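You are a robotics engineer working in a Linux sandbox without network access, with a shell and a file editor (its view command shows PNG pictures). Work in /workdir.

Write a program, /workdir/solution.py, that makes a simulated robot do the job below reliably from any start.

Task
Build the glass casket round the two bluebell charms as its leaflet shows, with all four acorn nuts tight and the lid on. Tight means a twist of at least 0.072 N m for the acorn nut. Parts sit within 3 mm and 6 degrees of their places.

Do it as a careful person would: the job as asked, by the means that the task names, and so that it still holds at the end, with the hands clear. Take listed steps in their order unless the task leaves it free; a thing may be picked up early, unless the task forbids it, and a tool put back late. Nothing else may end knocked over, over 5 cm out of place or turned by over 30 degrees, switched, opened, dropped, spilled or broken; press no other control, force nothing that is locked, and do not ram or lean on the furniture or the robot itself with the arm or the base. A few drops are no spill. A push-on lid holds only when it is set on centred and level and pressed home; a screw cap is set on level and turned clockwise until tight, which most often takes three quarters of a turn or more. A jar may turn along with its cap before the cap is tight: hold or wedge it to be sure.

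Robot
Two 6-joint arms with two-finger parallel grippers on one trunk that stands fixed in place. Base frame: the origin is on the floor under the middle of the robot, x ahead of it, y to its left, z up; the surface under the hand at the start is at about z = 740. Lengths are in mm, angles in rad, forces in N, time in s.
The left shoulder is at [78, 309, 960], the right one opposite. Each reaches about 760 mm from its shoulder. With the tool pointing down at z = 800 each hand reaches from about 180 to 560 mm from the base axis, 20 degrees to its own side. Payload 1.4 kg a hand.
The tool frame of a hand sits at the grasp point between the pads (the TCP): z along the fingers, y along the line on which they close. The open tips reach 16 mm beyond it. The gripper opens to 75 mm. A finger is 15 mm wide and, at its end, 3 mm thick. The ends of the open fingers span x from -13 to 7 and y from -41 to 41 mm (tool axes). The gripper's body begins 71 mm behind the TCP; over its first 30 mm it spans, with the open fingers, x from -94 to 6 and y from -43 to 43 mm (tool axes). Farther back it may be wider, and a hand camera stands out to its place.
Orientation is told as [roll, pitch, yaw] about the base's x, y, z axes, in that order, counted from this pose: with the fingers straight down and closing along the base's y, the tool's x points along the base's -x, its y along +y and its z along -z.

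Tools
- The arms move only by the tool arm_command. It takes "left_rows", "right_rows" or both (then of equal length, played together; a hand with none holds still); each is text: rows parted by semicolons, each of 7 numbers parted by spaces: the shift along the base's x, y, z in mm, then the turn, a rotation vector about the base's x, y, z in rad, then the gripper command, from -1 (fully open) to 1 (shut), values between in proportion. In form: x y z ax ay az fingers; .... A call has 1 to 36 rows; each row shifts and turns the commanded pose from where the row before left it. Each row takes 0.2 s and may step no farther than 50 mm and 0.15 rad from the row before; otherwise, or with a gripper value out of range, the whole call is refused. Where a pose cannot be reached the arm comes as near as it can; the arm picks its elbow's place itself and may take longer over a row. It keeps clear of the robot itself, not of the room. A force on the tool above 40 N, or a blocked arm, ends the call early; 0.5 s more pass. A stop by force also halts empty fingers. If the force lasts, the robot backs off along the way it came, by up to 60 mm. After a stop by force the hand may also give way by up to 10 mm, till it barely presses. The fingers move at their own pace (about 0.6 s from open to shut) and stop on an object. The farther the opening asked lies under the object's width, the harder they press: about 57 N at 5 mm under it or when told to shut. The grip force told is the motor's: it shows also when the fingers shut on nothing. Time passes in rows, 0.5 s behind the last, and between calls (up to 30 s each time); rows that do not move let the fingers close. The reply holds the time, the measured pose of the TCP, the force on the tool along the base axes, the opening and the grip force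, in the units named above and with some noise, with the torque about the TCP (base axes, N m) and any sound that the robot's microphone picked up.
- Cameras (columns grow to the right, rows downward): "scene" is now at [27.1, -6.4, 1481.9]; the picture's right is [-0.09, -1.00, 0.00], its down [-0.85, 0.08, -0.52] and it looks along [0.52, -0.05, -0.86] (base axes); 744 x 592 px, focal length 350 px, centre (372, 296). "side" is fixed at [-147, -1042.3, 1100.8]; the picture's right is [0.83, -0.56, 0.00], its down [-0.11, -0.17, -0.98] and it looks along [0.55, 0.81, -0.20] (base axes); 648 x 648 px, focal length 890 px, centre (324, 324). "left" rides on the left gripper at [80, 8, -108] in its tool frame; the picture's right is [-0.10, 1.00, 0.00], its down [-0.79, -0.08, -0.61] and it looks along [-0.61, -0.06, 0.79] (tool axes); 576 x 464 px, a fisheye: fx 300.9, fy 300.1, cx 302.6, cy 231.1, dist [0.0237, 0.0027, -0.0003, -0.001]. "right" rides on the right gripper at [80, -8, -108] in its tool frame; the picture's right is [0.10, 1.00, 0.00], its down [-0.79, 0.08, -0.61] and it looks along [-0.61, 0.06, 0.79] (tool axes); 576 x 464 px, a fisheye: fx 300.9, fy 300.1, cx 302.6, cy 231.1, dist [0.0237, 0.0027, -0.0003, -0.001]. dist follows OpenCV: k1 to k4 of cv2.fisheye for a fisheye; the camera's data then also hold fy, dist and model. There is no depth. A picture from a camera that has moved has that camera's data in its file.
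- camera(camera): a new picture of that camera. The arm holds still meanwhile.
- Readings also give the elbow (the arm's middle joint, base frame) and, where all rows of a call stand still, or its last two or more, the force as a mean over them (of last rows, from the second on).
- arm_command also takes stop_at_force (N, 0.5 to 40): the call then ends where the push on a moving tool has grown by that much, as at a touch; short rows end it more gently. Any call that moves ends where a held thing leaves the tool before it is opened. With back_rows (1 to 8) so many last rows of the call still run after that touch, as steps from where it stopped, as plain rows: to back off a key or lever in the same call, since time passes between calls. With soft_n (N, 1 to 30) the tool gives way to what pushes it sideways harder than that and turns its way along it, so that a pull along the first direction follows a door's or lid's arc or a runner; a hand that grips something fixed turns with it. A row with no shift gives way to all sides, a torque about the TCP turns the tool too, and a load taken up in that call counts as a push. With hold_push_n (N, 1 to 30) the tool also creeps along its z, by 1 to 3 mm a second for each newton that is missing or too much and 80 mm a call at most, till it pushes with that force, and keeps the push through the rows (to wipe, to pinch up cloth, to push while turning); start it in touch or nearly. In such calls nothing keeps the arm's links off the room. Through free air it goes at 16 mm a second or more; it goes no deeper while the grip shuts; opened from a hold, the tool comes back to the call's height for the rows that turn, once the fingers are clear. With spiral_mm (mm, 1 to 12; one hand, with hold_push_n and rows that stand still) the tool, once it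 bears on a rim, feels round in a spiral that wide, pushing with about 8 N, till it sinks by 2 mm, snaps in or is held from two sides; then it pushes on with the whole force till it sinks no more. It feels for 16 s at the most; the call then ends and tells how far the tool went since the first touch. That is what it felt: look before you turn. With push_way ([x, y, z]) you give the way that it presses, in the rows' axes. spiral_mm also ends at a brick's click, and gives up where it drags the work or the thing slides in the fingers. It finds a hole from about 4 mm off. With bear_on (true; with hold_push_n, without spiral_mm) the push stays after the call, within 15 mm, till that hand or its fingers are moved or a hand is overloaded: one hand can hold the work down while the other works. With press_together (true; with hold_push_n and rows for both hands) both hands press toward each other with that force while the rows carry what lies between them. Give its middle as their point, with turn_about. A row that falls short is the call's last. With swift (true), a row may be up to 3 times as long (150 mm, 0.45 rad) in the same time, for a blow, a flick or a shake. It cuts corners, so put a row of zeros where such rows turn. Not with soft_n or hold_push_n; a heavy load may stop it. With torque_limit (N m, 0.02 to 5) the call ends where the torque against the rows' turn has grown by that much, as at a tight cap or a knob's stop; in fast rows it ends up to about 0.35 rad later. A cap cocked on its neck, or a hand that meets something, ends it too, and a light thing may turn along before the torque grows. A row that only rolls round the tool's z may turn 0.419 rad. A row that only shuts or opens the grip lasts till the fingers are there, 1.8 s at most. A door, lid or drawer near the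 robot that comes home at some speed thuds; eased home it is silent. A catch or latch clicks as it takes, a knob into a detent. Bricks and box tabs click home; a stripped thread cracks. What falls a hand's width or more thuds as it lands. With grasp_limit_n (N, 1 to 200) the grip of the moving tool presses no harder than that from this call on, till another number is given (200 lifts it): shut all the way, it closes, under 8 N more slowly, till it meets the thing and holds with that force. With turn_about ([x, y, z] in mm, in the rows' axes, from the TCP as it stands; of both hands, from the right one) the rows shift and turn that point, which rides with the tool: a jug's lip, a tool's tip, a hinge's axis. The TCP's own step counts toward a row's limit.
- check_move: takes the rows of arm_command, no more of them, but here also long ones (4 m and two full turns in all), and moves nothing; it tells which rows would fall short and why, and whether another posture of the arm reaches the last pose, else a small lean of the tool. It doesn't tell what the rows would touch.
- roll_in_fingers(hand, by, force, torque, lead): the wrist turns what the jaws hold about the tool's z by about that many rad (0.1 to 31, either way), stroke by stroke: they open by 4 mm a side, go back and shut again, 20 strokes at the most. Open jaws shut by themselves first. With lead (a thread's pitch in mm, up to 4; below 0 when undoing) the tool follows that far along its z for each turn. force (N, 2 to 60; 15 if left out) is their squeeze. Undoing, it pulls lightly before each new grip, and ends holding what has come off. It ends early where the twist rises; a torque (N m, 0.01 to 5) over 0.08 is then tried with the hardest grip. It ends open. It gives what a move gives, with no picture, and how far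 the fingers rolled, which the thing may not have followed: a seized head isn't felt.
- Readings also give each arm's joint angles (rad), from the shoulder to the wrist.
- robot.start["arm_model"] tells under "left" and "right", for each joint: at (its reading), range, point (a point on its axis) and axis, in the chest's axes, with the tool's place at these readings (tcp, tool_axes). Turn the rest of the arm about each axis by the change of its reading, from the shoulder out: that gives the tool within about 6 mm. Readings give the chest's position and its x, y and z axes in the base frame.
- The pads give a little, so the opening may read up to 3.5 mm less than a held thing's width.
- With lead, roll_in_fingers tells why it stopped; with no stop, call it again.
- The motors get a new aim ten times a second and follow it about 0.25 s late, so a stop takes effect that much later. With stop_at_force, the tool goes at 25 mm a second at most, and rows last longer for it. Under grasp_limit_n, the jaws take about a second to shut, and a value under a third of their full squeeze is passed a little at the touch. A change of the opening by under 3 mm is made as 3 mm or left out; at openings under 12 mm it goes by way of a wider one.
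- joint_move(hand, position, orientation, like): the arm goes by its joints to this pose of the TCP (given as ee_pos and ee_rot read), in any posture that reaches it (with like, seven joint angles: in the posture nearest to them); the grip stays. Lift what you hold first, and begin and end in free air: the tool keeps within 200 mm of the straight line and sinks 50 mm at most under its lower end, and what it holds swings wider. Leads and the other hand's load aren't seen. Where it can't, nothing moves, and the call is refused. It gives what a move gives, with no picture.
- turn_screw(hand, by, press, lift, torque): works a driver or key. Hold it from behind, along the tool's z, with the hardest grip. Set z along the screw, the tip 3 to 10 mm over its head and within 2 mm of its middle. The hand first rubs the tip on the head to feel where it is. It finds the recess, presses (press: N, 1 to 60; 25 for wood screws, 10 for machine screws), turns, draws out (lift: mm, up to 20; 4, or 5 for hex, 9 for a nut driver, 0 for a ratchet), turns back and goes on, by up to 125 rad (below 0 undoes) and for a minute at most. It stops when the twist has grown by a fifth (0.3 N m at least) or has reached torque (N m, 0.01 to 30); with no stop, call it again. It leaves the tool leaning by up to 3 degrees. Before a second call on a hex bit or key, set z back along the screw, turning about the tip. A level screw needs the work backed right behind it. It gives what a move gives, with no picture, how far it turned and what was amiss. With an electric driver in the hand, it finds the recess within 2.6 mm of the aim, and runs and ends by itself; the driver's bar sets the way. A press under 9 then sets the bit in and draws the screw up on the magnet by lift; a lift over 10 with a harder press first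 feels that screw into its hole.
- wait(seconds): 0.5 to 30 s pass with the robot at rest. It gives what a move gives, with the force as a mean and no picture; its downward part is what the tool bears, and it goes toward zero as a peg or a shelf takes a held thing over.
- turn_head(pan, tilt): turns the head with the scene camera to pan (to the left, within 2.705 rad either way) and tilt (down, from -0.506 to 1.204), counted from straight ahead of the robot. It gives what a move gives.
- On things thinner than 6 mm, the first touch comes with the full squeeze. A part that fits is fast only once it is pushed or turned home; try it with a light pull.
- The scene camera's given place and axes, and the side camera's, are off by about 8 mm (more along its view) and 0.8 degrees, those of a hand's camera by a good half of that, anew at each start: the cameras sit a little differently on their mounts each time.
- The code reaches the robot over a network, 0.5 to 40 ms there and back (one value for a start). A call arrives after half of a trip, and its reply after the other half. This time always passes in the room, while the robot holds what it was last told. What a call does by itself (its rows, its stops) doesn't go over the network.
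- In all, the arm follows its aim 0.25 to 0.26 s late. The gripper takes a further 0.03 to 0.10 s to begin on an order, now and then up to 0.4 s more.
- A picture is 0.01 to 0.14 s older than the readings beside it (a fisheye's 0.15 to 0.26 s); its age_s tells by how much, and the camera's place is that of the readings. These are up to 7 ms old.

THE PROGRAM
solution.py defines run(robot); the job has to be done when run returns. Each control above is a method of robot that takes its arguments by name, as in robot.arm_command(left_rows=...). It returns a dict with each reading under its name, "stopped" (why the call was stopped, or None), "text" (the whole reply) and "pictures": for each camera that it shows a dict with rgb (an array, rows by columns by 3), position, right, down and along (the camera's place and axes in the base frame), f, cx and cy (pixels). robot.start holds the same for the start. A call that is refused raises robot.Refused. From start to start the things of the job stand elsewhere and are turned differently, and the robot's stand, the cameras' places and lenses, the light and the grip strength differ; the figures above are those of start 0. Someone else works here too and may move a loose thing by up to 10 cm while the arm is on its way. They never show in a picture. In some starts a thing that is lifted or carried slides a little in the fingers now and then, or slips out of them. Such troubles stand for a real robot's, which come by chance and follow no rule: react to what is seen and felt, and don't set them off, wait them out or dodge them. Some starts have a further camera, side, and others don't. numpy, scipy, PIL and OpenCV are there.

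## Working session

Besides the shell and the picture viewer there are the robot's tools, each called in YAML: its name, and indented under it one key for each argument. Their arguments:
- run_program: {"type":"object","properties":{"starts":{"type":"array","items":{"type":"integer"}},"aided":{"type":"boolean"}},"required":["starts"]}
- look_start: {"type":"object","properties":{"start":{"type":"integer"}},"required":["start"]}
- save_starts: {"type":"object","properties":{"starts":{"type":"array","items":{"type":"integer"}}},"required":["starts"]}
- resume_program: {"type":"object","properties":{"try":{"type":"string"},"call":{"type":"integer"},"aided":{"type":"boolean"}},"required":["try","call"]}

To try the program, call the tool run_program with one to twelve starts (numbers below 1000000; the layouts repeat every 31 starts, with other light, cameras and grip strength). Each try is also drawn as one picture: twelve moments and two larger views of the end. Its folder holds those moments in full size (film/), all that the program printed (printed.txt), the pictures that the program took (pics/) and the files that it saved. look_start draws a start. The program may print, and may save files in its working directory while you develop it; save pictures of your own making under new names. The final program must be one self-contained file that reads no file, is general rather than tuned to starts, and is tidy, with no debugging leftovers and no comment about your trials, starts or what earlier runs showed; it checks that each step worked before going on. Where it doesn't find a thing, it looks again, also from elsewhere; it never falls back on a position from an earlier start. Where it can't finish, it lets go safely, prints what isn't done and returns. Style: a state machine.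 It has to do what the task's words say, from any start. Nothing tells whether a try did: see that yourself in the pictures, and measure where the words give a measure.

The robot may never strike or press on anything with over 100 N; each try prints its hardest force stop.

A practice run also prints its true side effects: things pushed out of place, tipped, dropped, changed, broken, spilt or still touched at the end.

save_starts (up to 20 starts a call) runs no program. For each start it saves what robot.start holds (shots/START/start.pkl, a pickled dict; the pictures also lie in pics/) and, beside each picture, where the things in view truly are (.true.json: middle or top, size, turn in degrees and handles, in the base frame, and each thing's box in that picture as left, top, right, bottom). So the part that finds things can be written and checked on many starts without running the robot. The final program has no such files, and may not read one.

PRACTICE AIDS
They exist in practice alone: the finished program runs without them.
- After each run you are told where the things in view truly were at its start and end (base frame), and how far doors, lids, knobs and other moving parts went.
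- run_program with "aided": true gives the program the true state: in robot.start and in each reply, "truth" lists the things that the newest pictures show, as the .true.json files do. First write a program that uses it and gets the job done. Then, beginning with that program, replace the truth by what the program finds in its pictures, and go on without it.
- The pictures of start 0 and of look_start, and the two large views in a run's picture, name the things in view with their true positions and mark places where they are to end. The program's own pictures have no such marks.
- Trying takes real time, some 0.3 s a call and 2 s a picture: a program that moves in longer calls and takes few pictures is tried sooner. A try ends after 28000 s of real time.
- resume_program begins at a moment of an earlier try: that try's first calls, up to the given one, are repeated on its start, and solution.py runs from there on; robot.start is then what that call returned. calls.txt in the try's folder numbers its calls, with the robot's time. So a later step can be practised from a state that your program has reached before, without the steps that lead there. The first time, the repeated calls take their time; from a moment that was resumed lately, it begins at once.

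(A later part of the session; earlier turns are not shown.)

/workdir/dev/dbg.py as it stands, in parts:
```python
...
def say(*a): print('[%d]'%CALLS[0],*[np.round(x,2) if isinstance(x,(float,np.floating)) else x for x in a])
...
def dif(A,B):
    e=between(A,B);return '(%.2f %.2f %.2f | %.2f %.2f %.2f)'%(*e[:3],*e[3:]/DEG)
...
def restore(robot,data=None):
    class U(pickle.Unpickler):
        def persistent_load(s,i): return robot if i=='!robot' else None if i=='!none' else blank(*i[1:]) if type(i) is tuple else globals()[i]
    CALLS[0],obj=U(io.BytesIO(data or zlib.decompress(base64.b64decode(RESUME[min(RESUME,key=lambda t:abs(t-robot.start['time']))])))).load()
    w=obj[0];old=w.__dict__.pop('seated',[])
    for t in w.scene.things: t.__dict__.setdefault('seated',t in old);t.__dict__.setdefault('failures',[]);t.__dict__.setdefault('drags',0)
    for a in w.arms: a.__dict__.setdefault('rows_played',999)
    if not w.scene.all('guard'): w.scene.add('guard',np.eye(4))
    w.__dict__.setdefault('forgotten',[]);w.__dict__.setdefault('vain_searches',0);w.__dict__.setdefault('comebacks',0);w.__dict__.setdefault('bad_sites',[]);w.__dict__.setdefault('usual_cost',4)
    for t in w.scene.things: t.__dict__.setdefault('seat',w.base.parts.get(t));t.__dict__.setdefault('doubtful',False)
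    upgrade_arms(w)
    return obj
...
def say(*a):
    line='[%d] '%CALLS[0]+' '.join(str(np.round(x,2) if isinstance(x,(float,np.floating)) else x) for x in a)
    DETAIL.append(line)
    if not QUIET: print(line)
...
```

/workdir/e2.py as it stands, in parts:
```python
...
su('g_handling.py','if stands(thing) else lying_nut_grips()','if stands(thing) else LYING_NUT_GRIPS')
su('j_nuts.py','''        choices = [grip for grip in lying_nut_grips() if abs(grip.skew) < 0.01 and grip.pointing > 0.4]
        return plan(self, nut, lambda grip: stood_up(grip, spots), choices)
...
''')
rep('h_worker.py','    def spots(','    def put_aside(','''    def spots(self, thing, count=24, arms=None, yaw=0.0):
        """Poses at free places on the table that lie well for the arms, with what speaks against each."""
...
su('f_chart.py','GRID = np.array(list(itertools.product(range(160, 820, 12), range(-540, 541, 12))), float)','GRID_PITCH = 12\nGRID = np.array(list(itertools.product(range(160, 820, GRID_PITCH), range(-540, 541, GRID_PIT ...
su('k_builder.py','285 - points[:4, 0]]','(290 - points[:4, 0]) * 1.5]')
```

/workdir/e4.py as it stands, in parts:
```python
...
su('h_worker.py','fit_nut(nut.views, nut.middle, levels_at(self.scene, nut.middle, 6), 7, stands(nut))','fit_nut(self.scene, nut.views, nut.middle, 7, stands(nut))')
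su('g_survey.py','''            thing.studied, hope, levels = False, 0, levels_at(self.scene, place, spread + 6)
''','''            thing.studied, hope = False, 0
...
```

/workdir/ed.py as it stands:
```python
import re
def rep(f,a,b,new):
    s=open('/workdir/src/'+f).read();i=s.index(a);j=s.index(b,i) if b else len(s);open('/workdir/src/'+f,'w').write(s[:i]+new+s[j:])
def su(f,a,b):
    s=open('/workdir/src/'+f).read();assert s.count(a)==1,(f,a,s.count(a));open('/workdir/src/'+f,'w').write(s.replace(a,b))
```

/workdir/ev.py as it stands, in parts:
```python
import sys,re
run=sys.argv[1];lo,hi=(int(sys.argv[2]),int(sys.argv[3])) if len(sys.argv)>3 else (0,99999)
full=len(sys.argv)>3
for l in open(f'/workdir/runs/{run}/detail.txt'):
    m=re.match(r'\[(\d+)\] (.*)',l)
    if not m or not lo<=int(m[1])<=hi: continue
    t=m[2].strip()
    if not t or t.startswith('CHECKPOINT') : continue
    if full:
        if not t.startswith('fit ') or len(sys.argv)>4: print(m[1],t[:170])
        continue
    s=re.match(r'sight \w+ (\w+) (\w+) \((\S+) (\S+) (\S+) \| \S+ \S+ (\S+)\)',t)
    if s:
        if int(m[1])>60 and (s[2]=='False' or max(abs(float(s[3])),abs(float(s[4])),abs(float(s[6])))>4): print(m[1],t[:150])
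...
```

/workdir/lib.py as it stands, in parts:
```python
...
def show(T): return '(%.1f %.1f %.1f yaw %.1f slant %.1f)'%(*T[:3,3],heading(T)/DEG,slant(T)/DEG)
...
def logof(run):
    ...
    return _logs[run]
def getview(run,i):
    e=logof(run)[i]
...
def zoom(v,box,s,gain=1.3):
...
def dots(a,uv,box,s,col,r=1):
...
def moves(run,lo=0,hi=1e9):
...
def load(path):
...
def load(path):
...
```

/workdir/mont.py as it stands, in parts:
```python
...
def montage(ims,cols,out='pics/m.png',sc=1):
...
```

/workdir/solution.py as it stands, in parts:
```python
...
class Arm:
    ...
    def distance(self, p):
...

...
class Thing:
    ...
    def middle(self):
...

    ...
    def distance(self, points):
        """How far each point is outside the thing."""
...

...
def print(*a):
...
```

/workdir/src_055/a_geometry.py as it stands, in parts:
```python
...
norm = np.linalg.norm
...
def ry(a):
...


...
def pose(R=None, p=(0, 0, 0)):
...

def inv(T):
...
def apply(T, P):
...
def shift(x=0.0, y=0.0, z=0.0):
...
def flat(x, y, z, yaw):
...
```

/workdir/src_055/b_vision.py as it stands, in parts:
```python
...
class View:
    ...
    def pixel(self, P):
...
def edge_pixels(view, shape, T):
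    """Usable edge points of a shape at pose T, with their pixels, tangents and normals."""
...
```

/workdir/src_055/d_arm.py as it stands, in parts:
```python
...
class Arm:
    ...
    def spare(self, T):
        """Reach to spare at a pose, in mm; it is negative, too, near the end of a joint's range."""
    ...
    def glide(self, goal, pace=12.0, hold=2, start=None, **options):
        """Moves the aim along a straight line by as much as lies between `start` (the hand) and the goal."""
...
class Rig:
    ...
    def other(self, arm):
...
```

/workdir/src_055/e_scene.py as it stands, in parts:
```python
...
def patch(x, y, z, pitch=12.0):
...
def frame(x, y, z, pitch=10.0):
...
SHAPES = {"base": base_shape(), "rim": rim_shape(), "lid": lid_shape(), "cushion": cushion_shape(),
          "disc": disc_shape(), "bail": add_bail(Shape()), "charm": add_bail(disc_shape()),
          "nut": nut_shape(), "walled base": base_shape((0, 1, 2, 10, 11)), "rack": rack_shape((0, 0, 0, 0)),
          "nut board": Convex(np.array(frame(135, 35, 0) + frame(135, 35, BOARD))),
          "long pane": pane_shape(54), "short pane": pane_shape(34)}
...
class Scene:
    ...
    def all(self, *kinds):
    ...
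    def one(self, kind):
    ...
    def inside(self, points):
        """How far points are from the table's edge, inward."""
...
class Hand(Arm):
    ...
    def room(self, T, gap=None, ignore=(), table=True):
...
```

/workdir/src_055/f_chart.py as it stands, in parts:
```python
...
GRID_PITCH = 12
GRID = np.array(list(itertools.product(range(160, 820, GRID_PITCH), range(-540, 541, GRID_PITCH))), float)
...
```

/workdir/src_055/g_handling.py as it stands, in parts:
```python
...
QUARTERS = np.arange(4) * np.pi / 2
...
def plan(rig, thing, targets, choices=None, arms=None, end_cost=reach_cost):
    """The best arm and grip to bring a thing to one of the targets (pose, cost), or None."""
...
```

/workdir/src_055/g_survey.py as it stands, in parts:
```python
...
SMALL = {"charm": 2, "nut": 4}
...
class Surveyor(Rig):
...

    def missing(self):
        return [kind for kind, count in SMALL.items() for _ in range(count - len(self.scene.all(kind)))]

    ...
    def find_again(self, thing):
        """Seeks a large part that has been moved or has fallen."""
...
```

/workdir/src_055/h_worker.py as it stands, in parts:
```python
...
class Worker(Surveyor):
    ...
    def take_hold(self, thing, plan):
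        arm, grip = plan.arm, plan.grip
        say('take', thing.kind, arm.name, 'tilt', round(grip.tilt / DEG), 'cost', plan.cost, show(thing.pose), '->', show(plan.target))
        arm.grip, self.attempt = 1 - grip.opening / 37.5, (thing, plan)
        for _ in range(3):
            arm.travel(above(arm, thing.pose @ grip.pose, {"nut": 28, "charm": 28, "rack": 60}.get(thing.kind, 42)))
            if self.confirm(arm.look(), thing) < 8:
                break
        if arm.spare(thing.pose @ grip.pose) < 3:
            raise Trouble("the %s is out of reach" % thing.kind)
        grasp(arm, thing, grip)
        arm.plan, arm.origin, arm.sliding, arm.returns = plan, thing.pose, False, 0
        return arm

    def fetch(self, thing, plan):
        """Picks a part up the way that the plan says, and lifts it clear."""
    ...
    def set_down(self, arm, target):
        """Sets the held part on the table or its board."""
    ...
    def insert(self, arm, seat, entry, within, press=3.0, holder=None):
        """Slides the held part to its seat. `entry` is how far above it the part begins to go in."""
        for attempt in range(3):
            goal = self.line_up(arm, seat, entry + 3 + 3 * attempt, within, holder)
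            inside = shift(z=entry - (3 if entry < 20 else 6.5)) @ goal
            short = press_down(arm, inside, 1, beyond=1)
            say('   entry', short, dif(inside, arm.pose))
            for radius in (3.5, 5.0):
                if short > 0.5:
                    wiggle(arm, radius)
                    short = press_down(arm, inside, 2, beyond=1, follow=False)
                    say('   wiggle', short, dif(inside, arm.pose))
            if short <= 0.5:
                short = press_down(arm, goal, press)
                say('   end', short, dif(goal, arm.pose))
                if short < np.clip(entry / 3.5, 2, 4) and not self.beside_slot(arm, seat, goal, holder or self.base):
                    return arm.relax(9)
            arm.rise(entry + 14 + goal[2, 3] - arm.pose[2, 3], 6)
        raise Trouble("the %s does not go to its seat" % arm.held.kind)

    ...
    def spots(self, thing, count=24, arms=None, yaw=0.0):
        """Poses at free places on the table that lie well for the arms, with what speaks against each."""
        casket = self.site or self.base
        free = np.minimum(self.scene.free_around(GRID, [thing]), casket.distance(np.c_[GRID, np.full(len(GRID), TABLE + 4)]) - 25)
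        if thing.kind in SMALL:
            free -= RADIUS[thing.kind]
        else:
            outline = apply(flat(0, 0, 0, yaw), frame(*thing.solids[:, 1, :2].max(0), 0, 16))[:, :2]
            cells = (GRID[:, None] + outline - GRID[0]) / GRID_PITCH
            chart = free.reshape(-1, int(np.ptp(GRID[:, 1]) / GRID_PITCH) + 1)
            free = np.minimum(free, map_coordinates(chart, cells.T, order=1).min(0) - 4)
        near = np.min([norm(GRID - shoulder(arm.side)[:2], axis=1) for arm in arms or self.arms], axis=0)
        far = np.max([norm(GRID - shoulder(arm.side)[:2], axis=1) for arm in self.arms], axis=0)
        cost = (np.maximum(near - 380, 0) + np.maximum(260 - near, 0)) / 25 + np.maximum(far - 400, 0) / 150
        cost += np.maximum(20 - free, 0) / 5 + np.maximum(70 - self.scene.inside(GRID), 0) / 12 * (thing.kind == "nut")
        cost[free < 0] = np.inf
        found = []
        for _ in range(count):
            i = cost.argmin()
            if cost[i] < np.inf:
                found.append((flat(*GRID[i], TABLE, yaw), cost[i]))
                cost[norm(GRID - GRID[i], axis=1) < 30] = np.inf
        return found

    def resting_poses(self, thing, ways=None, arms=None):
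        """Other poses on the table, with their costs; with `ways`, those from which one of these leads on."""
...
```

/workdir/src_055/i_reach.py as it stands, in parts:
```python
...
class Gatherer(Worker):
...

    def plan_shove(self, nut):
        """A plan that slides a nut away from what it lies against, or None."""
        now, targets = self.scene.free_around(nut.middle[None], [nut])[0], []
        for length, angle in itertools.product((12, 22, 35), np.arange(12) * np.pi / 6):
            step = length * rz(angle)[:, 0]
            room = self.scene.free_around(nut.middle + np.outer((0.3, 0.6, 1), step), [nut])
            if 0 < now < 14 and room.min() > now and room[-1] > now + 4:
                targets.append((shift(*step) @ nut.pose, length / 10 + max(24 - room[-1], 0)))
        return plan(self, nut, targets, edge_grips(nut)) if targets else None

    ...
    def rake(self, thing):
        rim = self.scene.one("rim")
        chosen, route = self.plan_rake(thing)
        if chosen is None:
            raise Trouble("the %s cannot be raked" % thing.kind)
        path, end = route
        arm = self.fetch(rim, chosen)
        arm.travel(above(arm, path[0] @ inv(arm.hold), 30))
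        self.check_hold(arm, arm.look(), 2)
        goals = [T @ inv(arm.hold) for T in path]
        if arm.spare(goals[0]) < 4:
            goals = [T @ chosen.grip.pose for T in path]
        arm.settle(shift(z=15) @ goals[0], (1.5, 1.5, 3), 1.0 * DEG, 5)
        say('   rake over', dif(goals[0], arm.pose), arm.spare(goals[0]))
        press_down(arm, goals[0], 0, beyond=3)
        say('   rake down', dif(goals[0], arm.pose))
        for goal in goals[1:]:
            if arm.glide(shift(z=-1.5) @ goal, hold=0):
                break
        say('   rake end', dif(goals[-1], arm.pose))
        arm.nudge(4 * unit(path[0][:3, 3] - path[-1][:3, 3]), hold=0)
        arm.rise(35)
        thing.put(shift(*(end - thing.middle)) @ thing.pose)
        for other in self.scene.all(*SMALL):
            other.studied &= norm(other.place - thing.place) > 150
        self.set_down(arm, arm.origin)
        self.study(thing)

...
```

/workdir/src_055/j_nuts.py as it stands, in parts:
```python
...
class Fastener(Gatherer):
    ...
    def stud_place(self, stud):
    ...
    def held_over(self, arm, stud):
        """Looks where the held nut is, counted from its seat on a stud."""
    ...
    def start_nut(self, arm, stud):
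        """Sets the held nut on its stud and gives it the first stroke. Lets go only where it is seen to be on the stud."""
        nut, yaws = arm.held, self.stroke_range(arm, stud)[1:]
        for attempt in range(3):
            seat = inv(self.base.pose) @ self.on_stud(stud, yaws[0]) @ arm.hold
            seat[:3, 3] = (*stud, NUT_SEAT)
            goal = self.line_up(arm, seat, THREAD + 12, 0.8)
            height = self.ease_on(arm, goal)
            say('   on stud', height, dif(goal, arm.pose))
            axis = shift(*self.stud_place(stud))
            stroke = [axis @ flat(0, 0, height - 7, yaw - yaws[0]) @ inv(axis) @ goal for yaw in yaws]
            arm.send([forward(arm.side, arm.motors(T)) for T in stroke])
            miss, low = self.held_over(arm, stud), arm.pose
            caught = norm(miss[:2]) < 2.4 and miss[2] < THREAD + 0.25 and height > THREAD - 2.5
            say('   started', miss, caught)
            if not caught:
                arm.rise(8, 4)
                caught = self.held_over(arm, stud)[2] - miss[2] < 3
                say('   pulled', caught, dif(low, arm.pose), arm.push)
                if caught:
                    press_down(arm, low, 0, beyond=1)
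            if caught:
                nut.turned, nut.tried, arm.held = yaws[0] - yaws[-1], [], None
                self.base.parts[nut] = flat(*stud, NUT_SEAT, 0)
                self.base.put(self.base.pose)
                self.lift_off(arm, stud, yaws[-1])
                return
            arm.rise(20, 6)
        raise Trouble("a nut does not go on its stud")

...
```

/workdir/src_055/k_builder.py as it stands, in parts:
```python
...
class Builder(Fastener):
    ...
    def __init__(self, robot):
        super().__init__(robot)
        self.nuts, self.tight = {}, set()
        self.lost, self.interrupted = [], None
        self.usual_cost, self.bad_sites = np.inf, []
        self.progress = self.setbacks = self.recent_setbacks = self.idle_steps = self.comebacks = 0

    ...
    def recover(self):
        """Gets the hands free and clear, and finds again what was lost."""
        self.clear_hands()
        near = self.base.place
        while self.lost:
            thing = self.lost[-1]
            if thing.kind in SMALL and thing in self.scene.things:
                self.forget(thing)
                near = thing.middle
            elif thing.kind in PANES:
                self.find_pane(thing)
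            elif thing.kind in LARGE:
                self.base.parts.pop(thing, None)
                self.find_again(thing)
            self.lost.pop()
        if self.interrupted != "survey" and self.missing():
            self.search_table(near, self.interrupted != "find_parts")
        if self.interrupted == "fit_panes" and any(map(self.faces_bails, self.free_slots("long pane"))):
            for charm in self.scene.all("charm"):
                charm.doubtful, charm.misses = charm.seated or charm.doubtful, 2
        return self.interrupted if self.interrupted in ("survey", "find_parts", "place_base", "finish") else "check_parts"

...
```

```bash
cd /workdir && cat > e1.py <<'E'
from ed import *
su('h_worker.py','''            outline = apply(flat(0, 0, 0, yaw), frame(*thing.solids[:, 1, :2].max(0), 0, 16))[:, :2]
            cells = (GRID[:, None] + outline - GRID[0]) / GRID_PITCH''','''            footprint = apply(flat(0, 0, 0, yaw), patch(*thing.solids[:, 1, :2].max(0), 0, 16))[:, :2]
            cells = (GRID[:, None] + footprint - GRID[0]) / GRID_PITCH''')
su('g_survey.py','''    def missing(self):''','''    def doubt_around(self, place):
        """Has the charms and nuts near a place studied anew before they are handled."""
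        for thing in self.scene.all(*SMALL):
            thing.studied &= norm(thing.place - place) > 150

    def missing(self):''')
su('i_reach.py','''        for other in self.scene.all(*SMALL):
            other.studied &= norm(other.place - thing.place) > 150
''','''        self.doubt_around(thing.place)
''')
su('i_reach.py','''    def plan_shove(self, nut):''','''    def uncover(self, lid):
        """Tips the lid toward the table's middle and lays it down elsewhere, for what may lie on it or under it."""
        start = lid.pose
        chosen = plan(self, lid, [(T, cost + max(120 - norm((T - start)[:2, 3]), 0) / 2) for T, cost in self.resting_poses(lid)])
        if chosen is None:
            return
        arm, ways = self.fetch(lid, chosen), []
        for turn, half in zip(QUARTERS, (56, 36, 56, 36)):
            edge = start @ flat(0, 0, 0, turn) @ shift(half)
            tipped = shift(z=14) @ edge @ pose(ry(0.85)) @ inv(edge) @ start @ inv(arm.hold)
            if arm.spare(tipped) > 8 and arm.room(tipped) > 4:
                ways.append((self.scene.inside(apply(edge, [(150, 0, 0)]))[0], tipped))
        if ways:
            level = arm.pose
            arm.glide(max(ways, key=lambda way: way[0])[1], hold=6)
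            arm.glide(level)
        self.set_down(arm, chosen.target)
        self.doubt_around(start[:3, 3])

    def plan_shove(self, nut):''')
su('k_builder.py','''                self.find_again(thing)
            self.lost.pop()
        if self.interrupted != "survey" and self.missing():
''','''                self.find_again(thing)
                self.doubt_around(thing.place)
            self.lost.pop()
        if self.interrupted != "survey" and self.missing():
            if self.vain_searches > 2 * self.uncoverings:
                self.uncoverings, near = self.uncoverings + 1, self.scene.one("lid").place
                self.uncover(self.scene.one("lid"))
''')
su('k_builder.py','self.idle_steps = self.comebacks = 0','self.idle_steps = self.comebacks = self.uncoverings = 0')
su('j_nuts.py','''        for attempt in range(3):
            seat = inv''','''        for _ in range(3):
            seat = inv''')
su('j_nuts.py','''            say('   on stud', height, dif(goal, arm.pose))
            axis = shift(*self.stud_place(stud))
''','''            say('   on stud', height, dif(goal, arm.pose))
            axis, aside = shift(*self.stud_place(stud)), norm((arm.pose - goal)[:2, 3])
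''')
su('j_nuts.py','''caught = norm(miss[:2]) < 2.4 and''','''caught = max(norm(miss[:2]), aside) < 1.25 and''')
su('j_nuts.py','''                caught = self.held_over(arm, stud)[2] - miss[2] < 3
                say('   pulled', caught, dif(low, arm.pose), arm.push)''','''                lifted = self.held_over(arm, stud)[2] - miss[2]
                caught = lifted < 3
                say('   pulled', lifted, caught, dif(low, arm.pose), arm.push)''')
E
python3 e1.py && sed -i "s/w.__dict__.setdefault('forgotten',\[\])/w.__dict__.setdefault('uncoverings',0);w.__dict__.setdefault('forgotten',[])/" lib.py dev/dbg.py && cat dev/main.py dev/exp.py build.py; sed -n 1,60p src/f_sight.py | grep -n "def register" ; grep -n "def register" -A22 src/f_sight.py; ls runs/055_start203/ck_0[78]*; python3 ev.py 055_start203 715 900 | grep -v "overview\|review\|sight" | cut -c1-150 | head -40
```

```text
STOP_AT=globals().get('STOP_AT');START_AT=globals().get('START_AT')
_print=print
def print(*a):
    if a and not str(a[0]).startswith('['): tell(*a)
    else: _print(*a)
@guarded
def run(robot):
    if robot.start['time']>0: w,state=restore(robot);state=START_AT or state;w.setbacks=0
    else: w,state=Builder(robot),'survey';pickle.dump(robot.last_truth,open('truth0.pkl','wb'))
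    t0=time.time()
    while state is not None and state!=STOP_AT:
        say('STATE',state,round(time.time()-t0),getattr(w,'reply',{}).get('time'))
        state=w.step(state)
        checkpoint('%04d_%s'%(CALLS[0],state),(w,state))
        if w.setbacks>MAXSET: break
    tell('END',state,'setbacks',w.setbacks,'tight',len(w.tight),'seated',sum(t.seated for t in w.scene.things))
def start_nut(self,arm,stud):
    yaws=self.stroke_range(arm,stud)[1:]
    global press_down
    press_down=lambda *a,**k:0
    for k in range(16):
        goal=self.on_stud(np.array([(-40,20,40,-20)[k%4],(30,-30)[k//4%2]]),yaws[0],12)
        arm.rise(10);arm.travel(shift(z=THREAD+28)@goal)
        arm.glide(shift(z=THREAD+13)@goal,pace=6,hold=1);arm.relax()
        arm.settle(shift(z=THREAD+12)@goal,(.5,.5,1.5),.8/90,8)
        n=len(DETAIL);self.ease_on(arm,goal)
        tell(' '.join(l.split('(')[1].split('|')[0]+'|' for l in DETAIL[n:] if 'ease' in l))
    raise SystemExit
Fastener.start_nut=start_nut
import sys,glob,base64,zlib,pickle,pickletools,os
src=''.join(open(f).read() for f in sorted(glob.glob('/workdir/src/*.py')))
extra='';res={}
for n in sys.argv[1:]:
    if n.endswith('.pkl'):
        d=open(n,'rb').read();call=next(a for op,a,_ in pickletools.genops(d) if op.name.startswith('BININT'))
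        t=[float(l.split()[1]) for l in open(os.path.dirname(n)+'/calls.txt') if l.split()[0]==str(call)][0]
        res[t]=base64.b64encode(zlib.compress(d));print(os.path.dirname(n).split('/')[-1],'call',call,'time',t)
    elif '=' in n: extra+='\n'+n+'\n'
    else: extra+='\n\n'+open('/workdir/dev/'+n+'.py').read()
if res: extra+='\nRESUME=%r\n'%res
open('/workdir/solution.py','w').write(src+extra)
compile(src+extra,'solution.py','exec')
74:def register(view, thing, lifted=False):
75-    """Takes the camera's pose from a large part in the picture."""
76-    standing, free = fit_standing(past_load(view), thing.shape, thing.pose, 8)
77-    fit = free if lifted and free.score > standing.score + 0.02 else standing
78-    if fit.score < 0.25:
79-        raise Lost(thing)
80-    view.pose = thing.pose @ inv(fit.pose) @ view.pose
81-
82-
83-def pane_offset(view, pane):
84-    """How far along its length a held pane is from its supposed pose, by the corners of the end that faces the camera."""
85-    end, offsets = np.sign(apply(inv(pane.pose), view.pose[:3, 3])[0]), np.arange(-4, 4.1, 0.2)
86-
87-    def contrast(z, ways, distances):
88-        corners = np.array([[(end * pane.solids[0, 1, 0] + x, y, z) for y in (-0.6, 0, 0.6)] for x in offsets])
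89-        uv, colours = view.pixel(apply(pane.pose, corners)), []
90-        for way in ways:
91-            step = view.pixel(apply(pane.pose, corners + 0.3 * way)) - uv
92-            colours.append(np.mean([view.sample(uv + d * step / norm(step, axis=2, keepdims=True)) for d in distances], (0, 2)))
93-        return 1 - 40 / (norm(colours[0] - colours[1], axis=1) + 40)
94-
95-    merit = contrast(PANE_HEIGHT, (np.array([-end, 0, 0]), -UP), (0.7, 1.2)) + 0.5 * contrast(0, (UP, -UP), (0.7, 1.5, 2.5))
96-    return 0.8 * offsets[np.argmax(merit * np.exp(-offsets ** 2 / 12.5))]
runs/055_start203/ck_0750_recover.pkl
runs/055_start203/ck_0758_check_parts.pkl
runs/055_start203/ck_0758_fit_charms.pkl
runs/055_start203/ck_0758_fit_cushion.pkl
runs/055_start203/ck_0758_fit_nuts.pkl
runs/055_start203/ck_0758_fit_panes.pkl
runs/055_start203/ck_0758_fit_rim.pkl
runs/055_start203/ck_0758_gather_nuts.pkl
runs/055_start203/ck_0758_return_rack.pkl
runs/055_start203/ck_0760_recover.pkl
runs/055_start203/ck_0803_recover.pkl
runs/055_start203/ck_0845_recover.pkl
runs/055_start203/ck_0887_recover.pkl
715 take nut right tilt 45 cost 7.97 (405.0 -405.2 746.4 yaw 117.3 slant 90.0) -> (388.0 -204.0 741.1 yaw 80.0 slant 10.0)
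717 confirm nut 0.61 [-0. -0. -0.]
717 refit nut 1.2 (0.32 0.26 -0.00 | 0.00 0.00 2.88)
723 touch 0.91 (0.09 -1.09 0.91 | -0.23 0.25 -0.06)
730 down (-0.06 0.49 3.90 | 0.15 0.05 -0.16)
734 study r nut 0.84 (387.6 -203.2 740.0 yaw -0.0 slant 0.0) [ 387. -205.]
737 study r nut 0.83 (387.8 -202.5 740.0 yaw -0.0 slant 0.0) [ 388. -203.]
737 take nut right tilt 0 cost 0.36 (387.8 -202.5 740.0 yaw -0.0 slant 0.0) -> (332.3 -47.3 802.2 yaw 147.9 slant 0.0)
739 confirm nut 0.51 [ 0.09 -1.1   0.01]
739 refit nut 0.81 (-0.25 -1.08 0.00 | 0.00 -0.00 0.00)
744 touch -0.23 (0.00 0.29 -0.23 | -0.03 0.22 0.22)
747 gripped nut 0.34 18 (-0.27 0.03 -0.00 | 0.01 -0.00 0.04)
749 STOP arm_command stopped in row 20 (right hand): the held thing left the tool; the commanded pose is now the measured one
750 fit_nuts: the nut slipped out of the fingers
750 STATE recover 1280 1191.9
756 study r charm 0.15 (446.0 -299.8 746.4 yaw 56.8 slant 21.3) [ 462. -300.]
756 study r nut 1.1 (459.7 -308.8 754.5 yaw 97.0 slant 90.0) [ 462. -300.]
758 study r charm 0.15 (459.5 -293.0 754.1 yaw 31.2 slant 26.9) [ 459. -302.]
758 study r nut 1.16 (460.0 -310.1 754.5 yaw 96.7 slant 90.0) [ 459. -302.]
758 STATE check_parts 1302 1212.5
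758 STATE fit_cushion 1302 1212.5
758 STATE fit_charms 1302 1212.5
758 STATE fit_panes 1302 1212.5
758 STATE return_rack 1302 1212.5
758 STATE gather_nuts 1302 1212.5
758 STATE fit_rim 1302 1212.5
758 STATE fit_nuts 1302 1212.5
758 take nut right tilt 0 cost 22.96 (447.6 -308.6 754.5 yaw 96.9 slant 90.0) -> (381.9 -207.5 746.5 yaw 30.0 slant 90.0)
760 confirm nut 0.12 [ 5.54 -0.06  3.08]
760 fit_nuts: the nut is not where it was
760 STATE recover 1310 1218.7
803 recover: not found: a nut
803 STATE recover 1410 1334.8
845 recover: not found: a nut
845 STATE recover 1504 1445.3
887 recover: not found: a nut
887 STATE recover 1592 1555.2
```

```bash
cd /workdir && export OMP_NUM_THREADS=1 && cat > t1.py <<'E'
from lib import *
w,s=load('055_start208/ck_0099_place_base.pkl')
lid=w.scene.one('lid');t=time.time()
for T,c in w.resting_poses(lid)[:6:2]: print(show(T),round(c,1),[round(Thing('lid',T).distance(n.middle[None])[0]) for n in w.scene.all('nut')])
print(time.time()-t)
for run,ck in (('055_start203','ck_0803_recover'),('055_start208','ck_1112_recover')):
    w,s=load(run+'/'+ck+'.pkl');lid=w.scene.one('lid');start=lid.pose;t=time.time()
    ch=plan(w,lid,[(T, cost + max(120 - norm((T - start)[:2, 3]), 0) / 2) for T, cost in w.resting_poses(lid)])
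    print(show(start),ch and (show(ch.target),ch.cost,ch.arm.name,ch.grip.tilt),time.time()-t)
    arm=ch.arm;arm.held=lid;arm.hold=inv(ch.grip.pose);arm.gap=14
    for turn, half in zip(QUARTERS, (56, 36, 56, 36)):
        edge = start @ flat(0, 0, 0, turn) @ shift(half)
        tipped = shift(z=14) @ edge @ pose(ry(0.85)) @ inv(edge) @ start @ inv(arm.hold)
        print('  ',round(arm.spare(tipped)),round(arm.room(tipped)),w.scene.inside(apply(edge, [(150, 0, 0)])))
E
python3 t1.py; python3 build.py dbg runs/055_start203/ck_0803_recover.pkl QUIET=True MAXSET=10 main && sed -i 's/aside) < 1.25 and/aside) < 0 and/' solution.py && python3 lint.py | grep -v ^unused; python3 lint2.py
```

```text
(532.0 -324.0 740.0 yaw -44.7 slant 0.0) 9.4 [160, 68, 298, 17]
(532.0 144.0 740.0 yaw -44.7 slant 0.0) 10.3 [181, 531, 290, 464]
(556.0 -348.0 740.0 yaw -44.7 slant 0.0) 11.0 [181, 64, 332, 17]
0.4885127544403076
(415.1 -124.0 739.5 yaw -1.0 slant 0.0) ('(376.0 -444.0 740.0 yaw 90.2 slant 0.0)', np.float64(2.7221777775945015), 'right', np.float64(0.0)) 0.6248376369476318
   -721 14 [220.4]
   -453 -2 [110.78]
   12 14 [-98.76]
   181 14 [103.63]
(437.6 -421.4 740.0 yaw -134.8 slant 0.0) ('(472.0 72.0 740.0 yaw -44.7 slant 0.0)', np.float64(9.292387762004378), 'right', np.float64(0.4363323129985824)) 1.1305253505706787
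   255 -23 [31.38]
   -329 -87 [-38.31]
   38 -14 [142.3]
   37 -10 [118.32]
055_start203 call 803 time 1334.8
undefined traceback in step
set()
_solve 987 {'anchor'}
persistent_id 3464 {'s'}
persistent_load 3474 {'s'}
never used truth_survey
never used persistent_id
never used persistent_load
const _say
longest 303953
```

```bash
cd /workdir && cat > e1.py <<'E'
from ed import *
su('i_reach.py','''            if arm.spare(tipped) > 8 and arm.room(tipped) > 4:
                ways.append((self.scene.inside(apply(edge, [(150, 0, 0)]))[0], tipped))
''','''            run_out = self.scene.inside(apply(edge, [(150, 0, 0)]))[0]
            if run_out > 0 and arm.spare(tipped) > 8 and arm.room(tipped) > 4:
                ways.append((run_out, tipped))
''')
E
python3 e1.py; python3 build.py dbg runs/055_start203/ck_0803_recover.pkl QUIET=True MAXSET=10 'STOP_AT="tighten_nuts"' main && sed -i 's/aside) < 1.25 and/aside) < 0 and/' solution.py
```

```text
055_start203 call 803 time 1334.8
```

resume_program:
  try: "055_start203"
  call: 803
  aided: true

```text
start 203: the program ran to its end; ended at 2427 s after 446 calls; force stops 0; side effects: none; picture: runs/056_start203/film.png
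truly, at the start (base frame, mm): casket base middle [525.0, 17.0, 773.0], turned -80.0 degrees; velvet cushion middle [351.0, 33.0, 746.0], turned 123.0 degrees; bluebell charm middle [699.0, -164.0, 746.0], turned -174.0 degrees; bluebell charm middle [644.0, -300.0, 750.0], turned -82.0 degrees; long pane middle [572.0, 185.0, 771.0], turned -115.0 degrees; short pane middle [528.0, 205.0, 771.0], turned -115.0 degrees; long pane middle [485.0, 225.0, 771.0], turned -115.0 degrees; short pane middle [441.0, 245.0, 771.0], turned -115.0 degrees; casket rim middle [567.0, -164.0, 759.0], turned -90.0 degrees; casket lid middle [415.0, -123.0, 753.0], turned 179.0 degrees; acorn nut middle [360.0, -435.0, 747.0], turned -175.0 degrees; acorn nut middle [450.0, -210.0, 747.0], turned -62.0 degrees; acorn nut middle [445.0, -298.0, 755.0], turned 39.0 degrees; acorn nut middle [400.0, -394.0, 747.0], turned 119.0 degrees; acorn board middle [499.0, -309.0, 744.0], turned -86.0 degrees; fluted bead middle [460.0, -395.0, 752.0], turned 0.0 degrees
truly, at the end (base frame, mm): casket base middle [369.0, 10.0, 773.0], turned -90.0 degrees; velvet cushion middle [370.0, 10.0, 758.0], turned 90.0 degrees; bluebell charm middle [362.0, -17.0, 767.0], turned 92.0 degrees; bluebell charm middle [361.0, 37.0, 767.0], turned 91.0 degrees; long pane middle [406.0, 10.0, 775.0], turned -90.0 degrees; short pane middle [369.0, -47.0, 775.0], turned 0.0 degrees; long pane middle [332.0, 9.0, 775.0], turned -90.0 degrees; short pane middle [369.0, 67.0, 775.0], turned 0.0 degrees; casket rim middle [370.0, 10.0, 800.0], turned -90.0 degrees; casket lid middle [377.0, -168.0, 753.0], turned -89.0 degrees; acorn nut middle [406.0, -47.0, 812.0], turned 30.0 degrees; acorn nut middle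 [450.0, -210.0, 747.0], turned -62.0 degrees; acorn nut middle [458.0, -299.0, 754.0], turned 7.0 degrees; acorn nut middle [332.0, -47.0, 815.0], turned -105.0 degrees; glass pearl middle [460.0, -495.0, 755.0], turned 0.0 degrees; faceted bead middle [460.0, -445.0, 758.0], turned 0.0 degrees
[881] fit_nuts: the nut slipped out of the fingers
[924] recover: not found: a nut
[966] recover: not found: a nut
[1035] recover: not found: a nut
[1077] recover: not found: a nut
[1142] recover: not found: a nut
[1184] recover: not found: a nut
[1245] recover: not found: a nut
[1245] Not done. Not in place: lid, nut, nut, nut. Nuts tight: 0 of 4.
[1249] END None setbacks 8 tight 0 seated 9
```

```bash
cd /workdir && python3 ev.py 056_start203 803 890 | grep -v "overview\|review\|STATE" | cut -c1-170 | head -70; python3 - <<'E'
from lib import *
moves('056_start203',868,884)
E
```

```text
803 take lid right tilt 0 cost 2.72 (415.1 -124.0 739.5 yaw -1.0 slant 0.0) -> (376.0 -444.0 740.0 yaw 90.2 slant 0.0)
805 sight right lid True (0.72 0.37 0.09 | 0.00 0.00 -0.08) 3 3
815 hold lid 0.62 102 (-0.33 -0.02 -0.22 | -0.10 -0.54 -0.10) 0.62 102 (-0.02 0.00 0.02 | -0.03 0.05 -0.01)
821 down (0.01 -0.06 0.11 | 0.03 0.27 -0.06)
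828 study r charm 0.11 (369.3 -170.5 740.0 yaw -115.5 slant 0.0) [ 367. -185.]
828 study r nut 1.25 (373.3 -182.6 746.4 yaw -179.8 slant 90.0) [ 367. -185.]
830 study r charm 0.09 (369.5 -173.0 740.0 yaw -26.7 slant 0.0) [ 366. -183.]
830 study r nut 1.25 (373.2 -183.3 746.4 yaw 179.7 slant 90.0) [ 366. -183.]
830 take nut right tilt 45 cost 7.58 (373.2 -183.3 746.4 yaw 179.7 slant 90.0) -> (388.0 -132.0 741.1 yaw 80.0 slant 10.0)
832 confirm nut 0.55 [-0.19 -0.04 -0.46]
832 refit nut 1.14 (-1.47 0.15 -0.00 | -0.00 0.01 0.72)
838 touch -0.35 (0.14 0.23 -0.35 | -0.27 -1.21 0.36)
846 down (2.36 3.58 4.60 | 2.09 -0.46 0.26)
851 study r nut 0.82 (392.4 -128.7 740.0 yaw -0.0 slant 0.0) [ 392. -129.]
853 study r nut 0.83 (392.2 -129.1 740.0 yaw 0.0 slant 0.0) [ 392. -129.]
853 take nut right tilt 0 cost 0.36 (392.2 -129.1 740.0 yaw 0.0 slant 0.0) -> (332.2 -47.4 802.2 yaw 147.9 slant 0.0)
855 confirm nut 0.55 [-0. -0. -0.]
855 refit nut 0.85 (-0.16 -0.13 0.00 | 0.00 -0.00 -0.00)
861 touch -0.79 (-0.37 0.59 -0.79 | 0.17 -0.30 0.11)
864 gripped nut 0.4 18 (0.08 -0.04 -0.00 | 0.00 0.01 0.01)
868 sight right base True (0.01 0.23 -0.16 | 0.00 0.00 0.12) 24 24
868 miss [ -1.28   1.3  -14.38] [-0.04 -0.1   0.62]
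878 sight right base True (0.07 -0.39 -0.02 | 0.00 0.00 -0.03) 24 24
878 miss [-0.31 -0.51  0.62] [ 0.09  0.14 -0.01]
879 ease (1.45 1.62 13.17 | 0.47 -0.71 -0.10)
880 STOP arm_command stopped in row 2 (right hand): the held thing left the tool; the commanded pose is now the measured one
881 fit_nuts: the nut slipped out of the fingers
869 r K 6 1 [331.5 -46.2 840.2] lag [ 1.  -0.1  2.2] F [ 0. -1.  0.] 10.8 
870 r K 1 0 [331.3 -46.3 840.3] lag [ 0.8 -0.2  0.1] F [ 1.6  0.1 -1. ] 10.8 
871 r K 1 1 [331.2 -46.3 838.2] lag [0.7 0.2 3.1] F [-0.1 -0.2  0.5] 10.8 
872 r K 1 1 [330.3 -47.5 833.4] lag [-0.2 -1.1  1.2] F [-0.1 -0.6  0.5] 10.8 
873 r K 1 1 [330.6 -46.7 834. ] lag [-0.6 -1.7  0.1] F [-0.9 -1.5  0.1] 10.8 
874 r K 1 1 [330.8 -45.9 833.7] lag [-0.9 -1.3 -1.4] F [-0.7  0.6  0.5] 10.8 
875 r K 1 1 [331.5 -45.8 834.3] lag [-1.1 -0.2 -2.3] F [-0.3 -1.1 -0.7] 10.8 
876 r K 1 1 [331.8 -46.5 834.5] lag [-0.7 -0.2 -3. ] F [ 0.7 -0.4 -0.2] 10.8 
877 r K 0 1 [331.8 -46.5 834.5] lag [-0.7 -0.2 -3. ] F [ 0.6  0.4 -0.6] 10.8 
879 r K 6 1 [332.9 -45.4 831.9] lag [0.4 1.3 7.3] F [-0.4  0.4  4.6] 10.8 
880 r ? 2 0 [331.6 -46.9 840.7] lag [0. 0. 0.] F [-1.5 -1.8  1.1] 0.0 
881 r ? 0 4 [331.4 -46.8 841. ] lag [ 0.2 -0.3  0.3] F [-0.1  0.2  1.1] 0.0 
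883 r K 34 2 [ 200.9 -498.9  996.8] lag [ 0.3  0.8 -3.2] F [-0.4 -0.3 -0.1] 0.0 
```

```bash
cd /workdir && python3 - <<'E'
from lib import *
run='056_start203'
moves(run,860,868)
print(list(logof(run))[:24])
ims=[]
for i in (864,868,878):
    v=getview(run,i);T=v.tool@v.e['hold']
    c=v.pixel(T[:3,3]);box=np.r_[c-(45,40),c+(45,40)]
    a=zoom(v,box,6);P,uv,t,n=edge_pixels(v,SHAPES['nut'],T);dots(a,uv,box,6,(0,0,255));ims.append(a)
    print(i,[ (t['centre'],t['tilt']) for t in v.e['truth'] if t['name']=='acorn nut' and norm(np.array(t['centre'])-T[:3,3])<30],T[:3,3]+9*T[:3,2])
for i in [i for i in logof(run) if 881<i<900][:3]:
    v=getview(run,i);c=v.pixel(np.array([332,-47,812.]));print(i,c);box=np.r_[c-(45,40),c+(45,40)];ims.append(zoom(v,box,6))
montage(ims,3)
E
```

```text
860 r K 1 1 [ 392.7 -128.4  756.2] lag [1.1 0.4 6.8] F [ 0.5 -0.9  4. ] 26.9 
861 r K 1 1 [ 392.8 -128.5  756. ] lag [1.2 0.3 9.1] F [-1.9 -1.7  4.6] 26.9 
862 r K 0 2 [ 393.2 -128.9  756. ] lag [ 1.6 -0.2  9.1] F [ 0.5 -0.7  3.4] 11.8 {'grasp_limit_n': 30}
863 r K 0 1 [ 393.2 -128.9  756. ] lag [ 1.6 -0.2  9.1] F [0.  0.2 4.7] 11.8 
865 r K 8 1 [ 390.4 -130.1  785.8] lag [-1.3 -1.3 -5.2] F [ 0.1  0.1 -0.7] 11.8 
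867 r K 36 2 [332.8 -47.9 849.6] lag [ 0.9 -0.5 -1.8] F [ 0.9  0.1 -0.7] 10.8 
[805, 815, 828, 830, 832, 851, 853, 855, 864, 868, 878, 887, 889, 892, 894, 897, 900, 905, 907, 909, 911, 915, 917, 920]
864 [([391.0, -128.0, 749.0], 0)] [ 392.21 -128.87  748.21]
868 [([333.0, -49.0, 834.0], 3)] [333.7  -48.52 841.76]
878 [([332.0, -47.0, 819.0], 4)] [332.71 -47.07 826.75]
887 [171.92  35.02]
889 [205.47 133.83]
892 [552.88  -2.07]
```

View /workdir/pics/m.png

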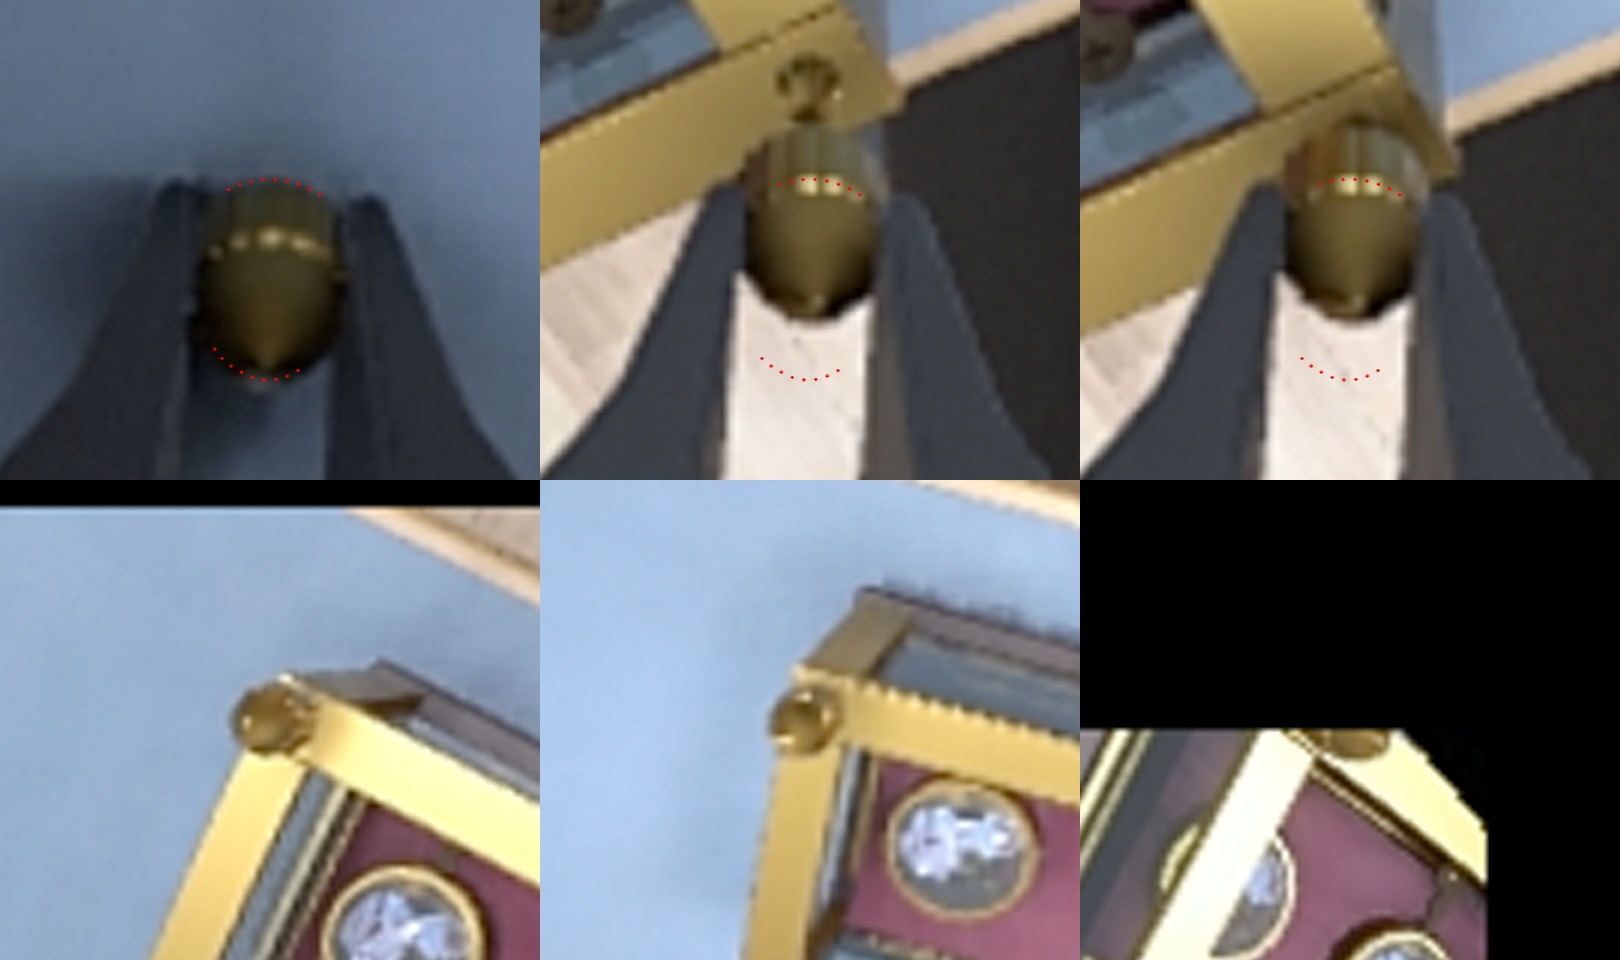

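```bash
cd /workdir && cat src/f_small.py
```

```text
# ---------------------------------------------------------------- finding charms and nuts from close by

def span_of(view, place, mm):
    return int(mm * view.focal[0] / norm(place - view.pose[:3, 3])) + 2


def levels_at(scene, place, margin):
    """The heights at which a small thing may lie within that margin of a place, lowest first."""
    tops = [(TABLE, -np.inf)]
    for thing in scene.all(*PLATES):
        corner = thing.solids[0, 1] - (0, 0, 1.5 * (thing.kind == "cushion"))
        tops.append((thing.place[2] + corner[2], (abs(apply(inv(thing.pose), place)[:2]) - corner[:2]).max()))
    floor = max(top for top, outside in tops if outside < -margin)
    return sorted(top for top, outside in tops if outside < margin and top >= floor)


def bail_merit(view, T):
    """How well the picture shows a dark bail where a charm at pose T would have it."""
    points = edge_pixels(view, SHAPES["bail"], T)[0]
    if len(points) < 4:
        return 0.0
    core = np.c_[np.minimum(points[:, 0], BAIL[0]), 0 * points[:, 0], points[:, 2]]
    inside, outside = (view.sample(view.pixel(apply(T, core + (points - core) * k))[None])[0] for k in (0.45, 1.7))
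    darker = np.log((outside[:, 1:].sum(1) + 8) / (inside[:, 1:].sum(1) + 8))
    return np.clip(darker, -0.2, 0.45).sum() / 20


def fit_charm(scene, views, place, spread):
    """A charm lying near that place, level or leaning on something. The last view counts most."""
    views, levels = [view.lit(place) for view in views], levels_at(scene, place, spread + 6)
    view, disc = views[-1], SHAPES["disc"]
    guesses = [flat(*place[:2], z, 0) for z in levels]
    level = best(refine([view], disc, T, RESTING, 4) for T in slide(view, disc, guesses, span_of(view, place, spread), True))
    if level.pose is None:
        return level
    middle, leaning = apply(level.pose, (0, 0, 5)), []
    for a in np.arange(8) * np.pi / 4:
        start = pose(rot(rz(a)[:, 0] * 20 * DEG), view.on_level(view.pixel(middle), levels[0] + 11)) @ shift(z=-5)
        leaning.append(refine(views, disc, start, (20, 20, 1, 0.1, 0.1, 0.01), 6))
    leaning = best(fit for fit in leaning if 6 * DEG < slant(fit.pose) < 40 * DEG)
    rival = np.mean([refine([v], disc, level.pose, RESTING, 4).score for v in views])
    fit, free = (leaning, (20, 20, 0.2, 0.004, 0.004, 0.1)) if leaning.score > rival + 0.02 else (level, RESTING)
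    turns = [fit.pose @ pose(rz(a)) for a in np.arange(0, 360, 3) * DEG]
    merits = [np.mean([bail_merit(v, T) for v in views]) for T in turns]
    fit = refine([view], SHAPES["charm"], turns[np.argmax(merits)], free, 3)
    fit.bail = max(merits)
    return fit


def lying(place, yaw, level):
    """Pose of a nut that lies with its middle at that place and its dome toward yaw."""
    return pose(rz(yaw) @ ry(np.pi / 2), (*place[:2], level + 6.45)) @ shift(z=-NUT_MIDDLE)


NUT_MIDDLE = 7.0


def outline_match(view, T, span):
    """Slides a nut's outline over the brass in the picture. Gives the match and the shift in pixels."""
    outline = cv2.convexHull(view.pixel(apply(T, SHAPES["nut"].skin)).astype(np.float32))[:, 0]
    corner, size = np.floor(outline.min(0)) - 4, np.ptp(outline, axis=0).astype(int) + 10
    fine = np.zeros(4 * size[::-1], np.uint8)
    cv2.fillConvexPoly(fine, np.round(((outline - corner + 0.5) * 4 - 0.5) * 8).astype(np.int32), 255, shift=3)
    inside = cv2.resize(fine, size, interpolation=cv2.INTER_AREA).astype(np.float32) / 255
    around = cv2.dilate(inside, cv2.getStructuringElement(cv2.MORPH_ELLIPSE, (7, 7))) - inside
    grid = np.dstack(np.meshgrid(*(corner[i] - span + np.arange(size[i] + 2 * span) for i in (0, 1))))
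    yellow, shown = view.sample(grid)[..., 0], view.shows(grid)
    full = max(np.sort((yellow * shown).ravel())[-int(0.35 * inside.sum()) - 1], 34)
    brass = np.clip((yellow / full - 0.62) / 0.22, -1, 1) * shown
    match = cv2.matchTemplate(brass.astype(np.float32), inside - 0.7 * around, cv2.TM_CCORR) / (inside + 0.7 * around).sum()
    away = norm(np.indices(match.shape) - span, axis=0) / span
    y, x = np.unravel_index((match - 0.1 * away ** 2 - (away > 1)).argmax(), match.shape)
    return match[y, x], np.array([x, y]) - span


def hole_merit(view, T):
    """Where the flat end of a nut at pose T faces the camera: whether its dark hole is there."""
    shown = np.clip((unit(T[:3, 3] - view.pose[:3, 3]) @ T[:3, 2] - 0.1) / 0.3, 0, 1)
    spots = [(x, y, 0.8) for x in (-1, 0, 1) for y in (-1, 0, 1)] + list(SHAPES["nut"].skin[40:160:4] * (0.6, 0.6, 1))
    light = view.sample(view.pixel(apply(T, spots))[None])[0].sum(1)
    return shown * np.clip((0.55 - np.sort(light[:9])[2] / (np.percentile(light[9:], 75) + 1)) / 0.2, -1, 1)


def stands(thing):
    return thing.kind == "nut" and slant(thing.pose) < 0.5


def fit_nut(scene, views, place, spread, upright):
    """A nut near that place, in a few views; the last one gives the pose. `upright` tells what to expect."""
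    brass, fits = [view.brass() for view in views], []
    for level in levels_at(scene, place, spread + 6):
        for T in [flat(*place[:2], level, 0)] + [lying(place, yaw, level) for yaw in np.arange(16) * np.pi / 8]:
            middle, poses, score = apply(T, (0, 0, NUT_MIDDLE)), [], 0
            for view, yellow in zip(views, brass):
                match, move = outline_match(yellow, T, span_of(view, middle, spread))
                poses.append(shift(*(view.on_level(view.pixel(middle) + move, middle[2]) - middle)) @ T)
                score += (match + 0.1 * hole_merit(view, poses[-1])) / len(views)
            borne = level == levels_at(scene, apply(poses[-1], (0, 0, NUT_MIDDLE)), 3)[-1]
            fits.append((score - 0.15 * (not borne), poses))
    finer = []
    for score, poses in sorted(fits, key=lambda fit: -fit[0] - (upright and slant(fit[1][0]) < 0.5))[:6]:
        free = (20, 20, 0.02, 0.002, 0.002, 0.002 if slant(poses[0]) < 0.5 else 0.12)
        parts = [refine([view], SHAPES["nut"], T, free, 3) for view, T in zip(brass, poses)]
        score += np.mean([part.score + 0.1 * hole_merit(view, part.pose) for view, part in zip(views, parts)])
        apart = between(parts[0].pose @ shift(z=NUT_MIDDLE), parts[-1].pose @ shift(z=NUT_MIDDLE))
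        score -= 0.04 * max(norm(apart[:3]) - 1.5, 0) + 0.3 * max(abs(apart[5]) - 0.1, 0)
        finer.append(Fit(parts[-1].pose, score - 0.1 * ((slant(poses[0]) < 0.5) != upright)))
    return best(finer)
```

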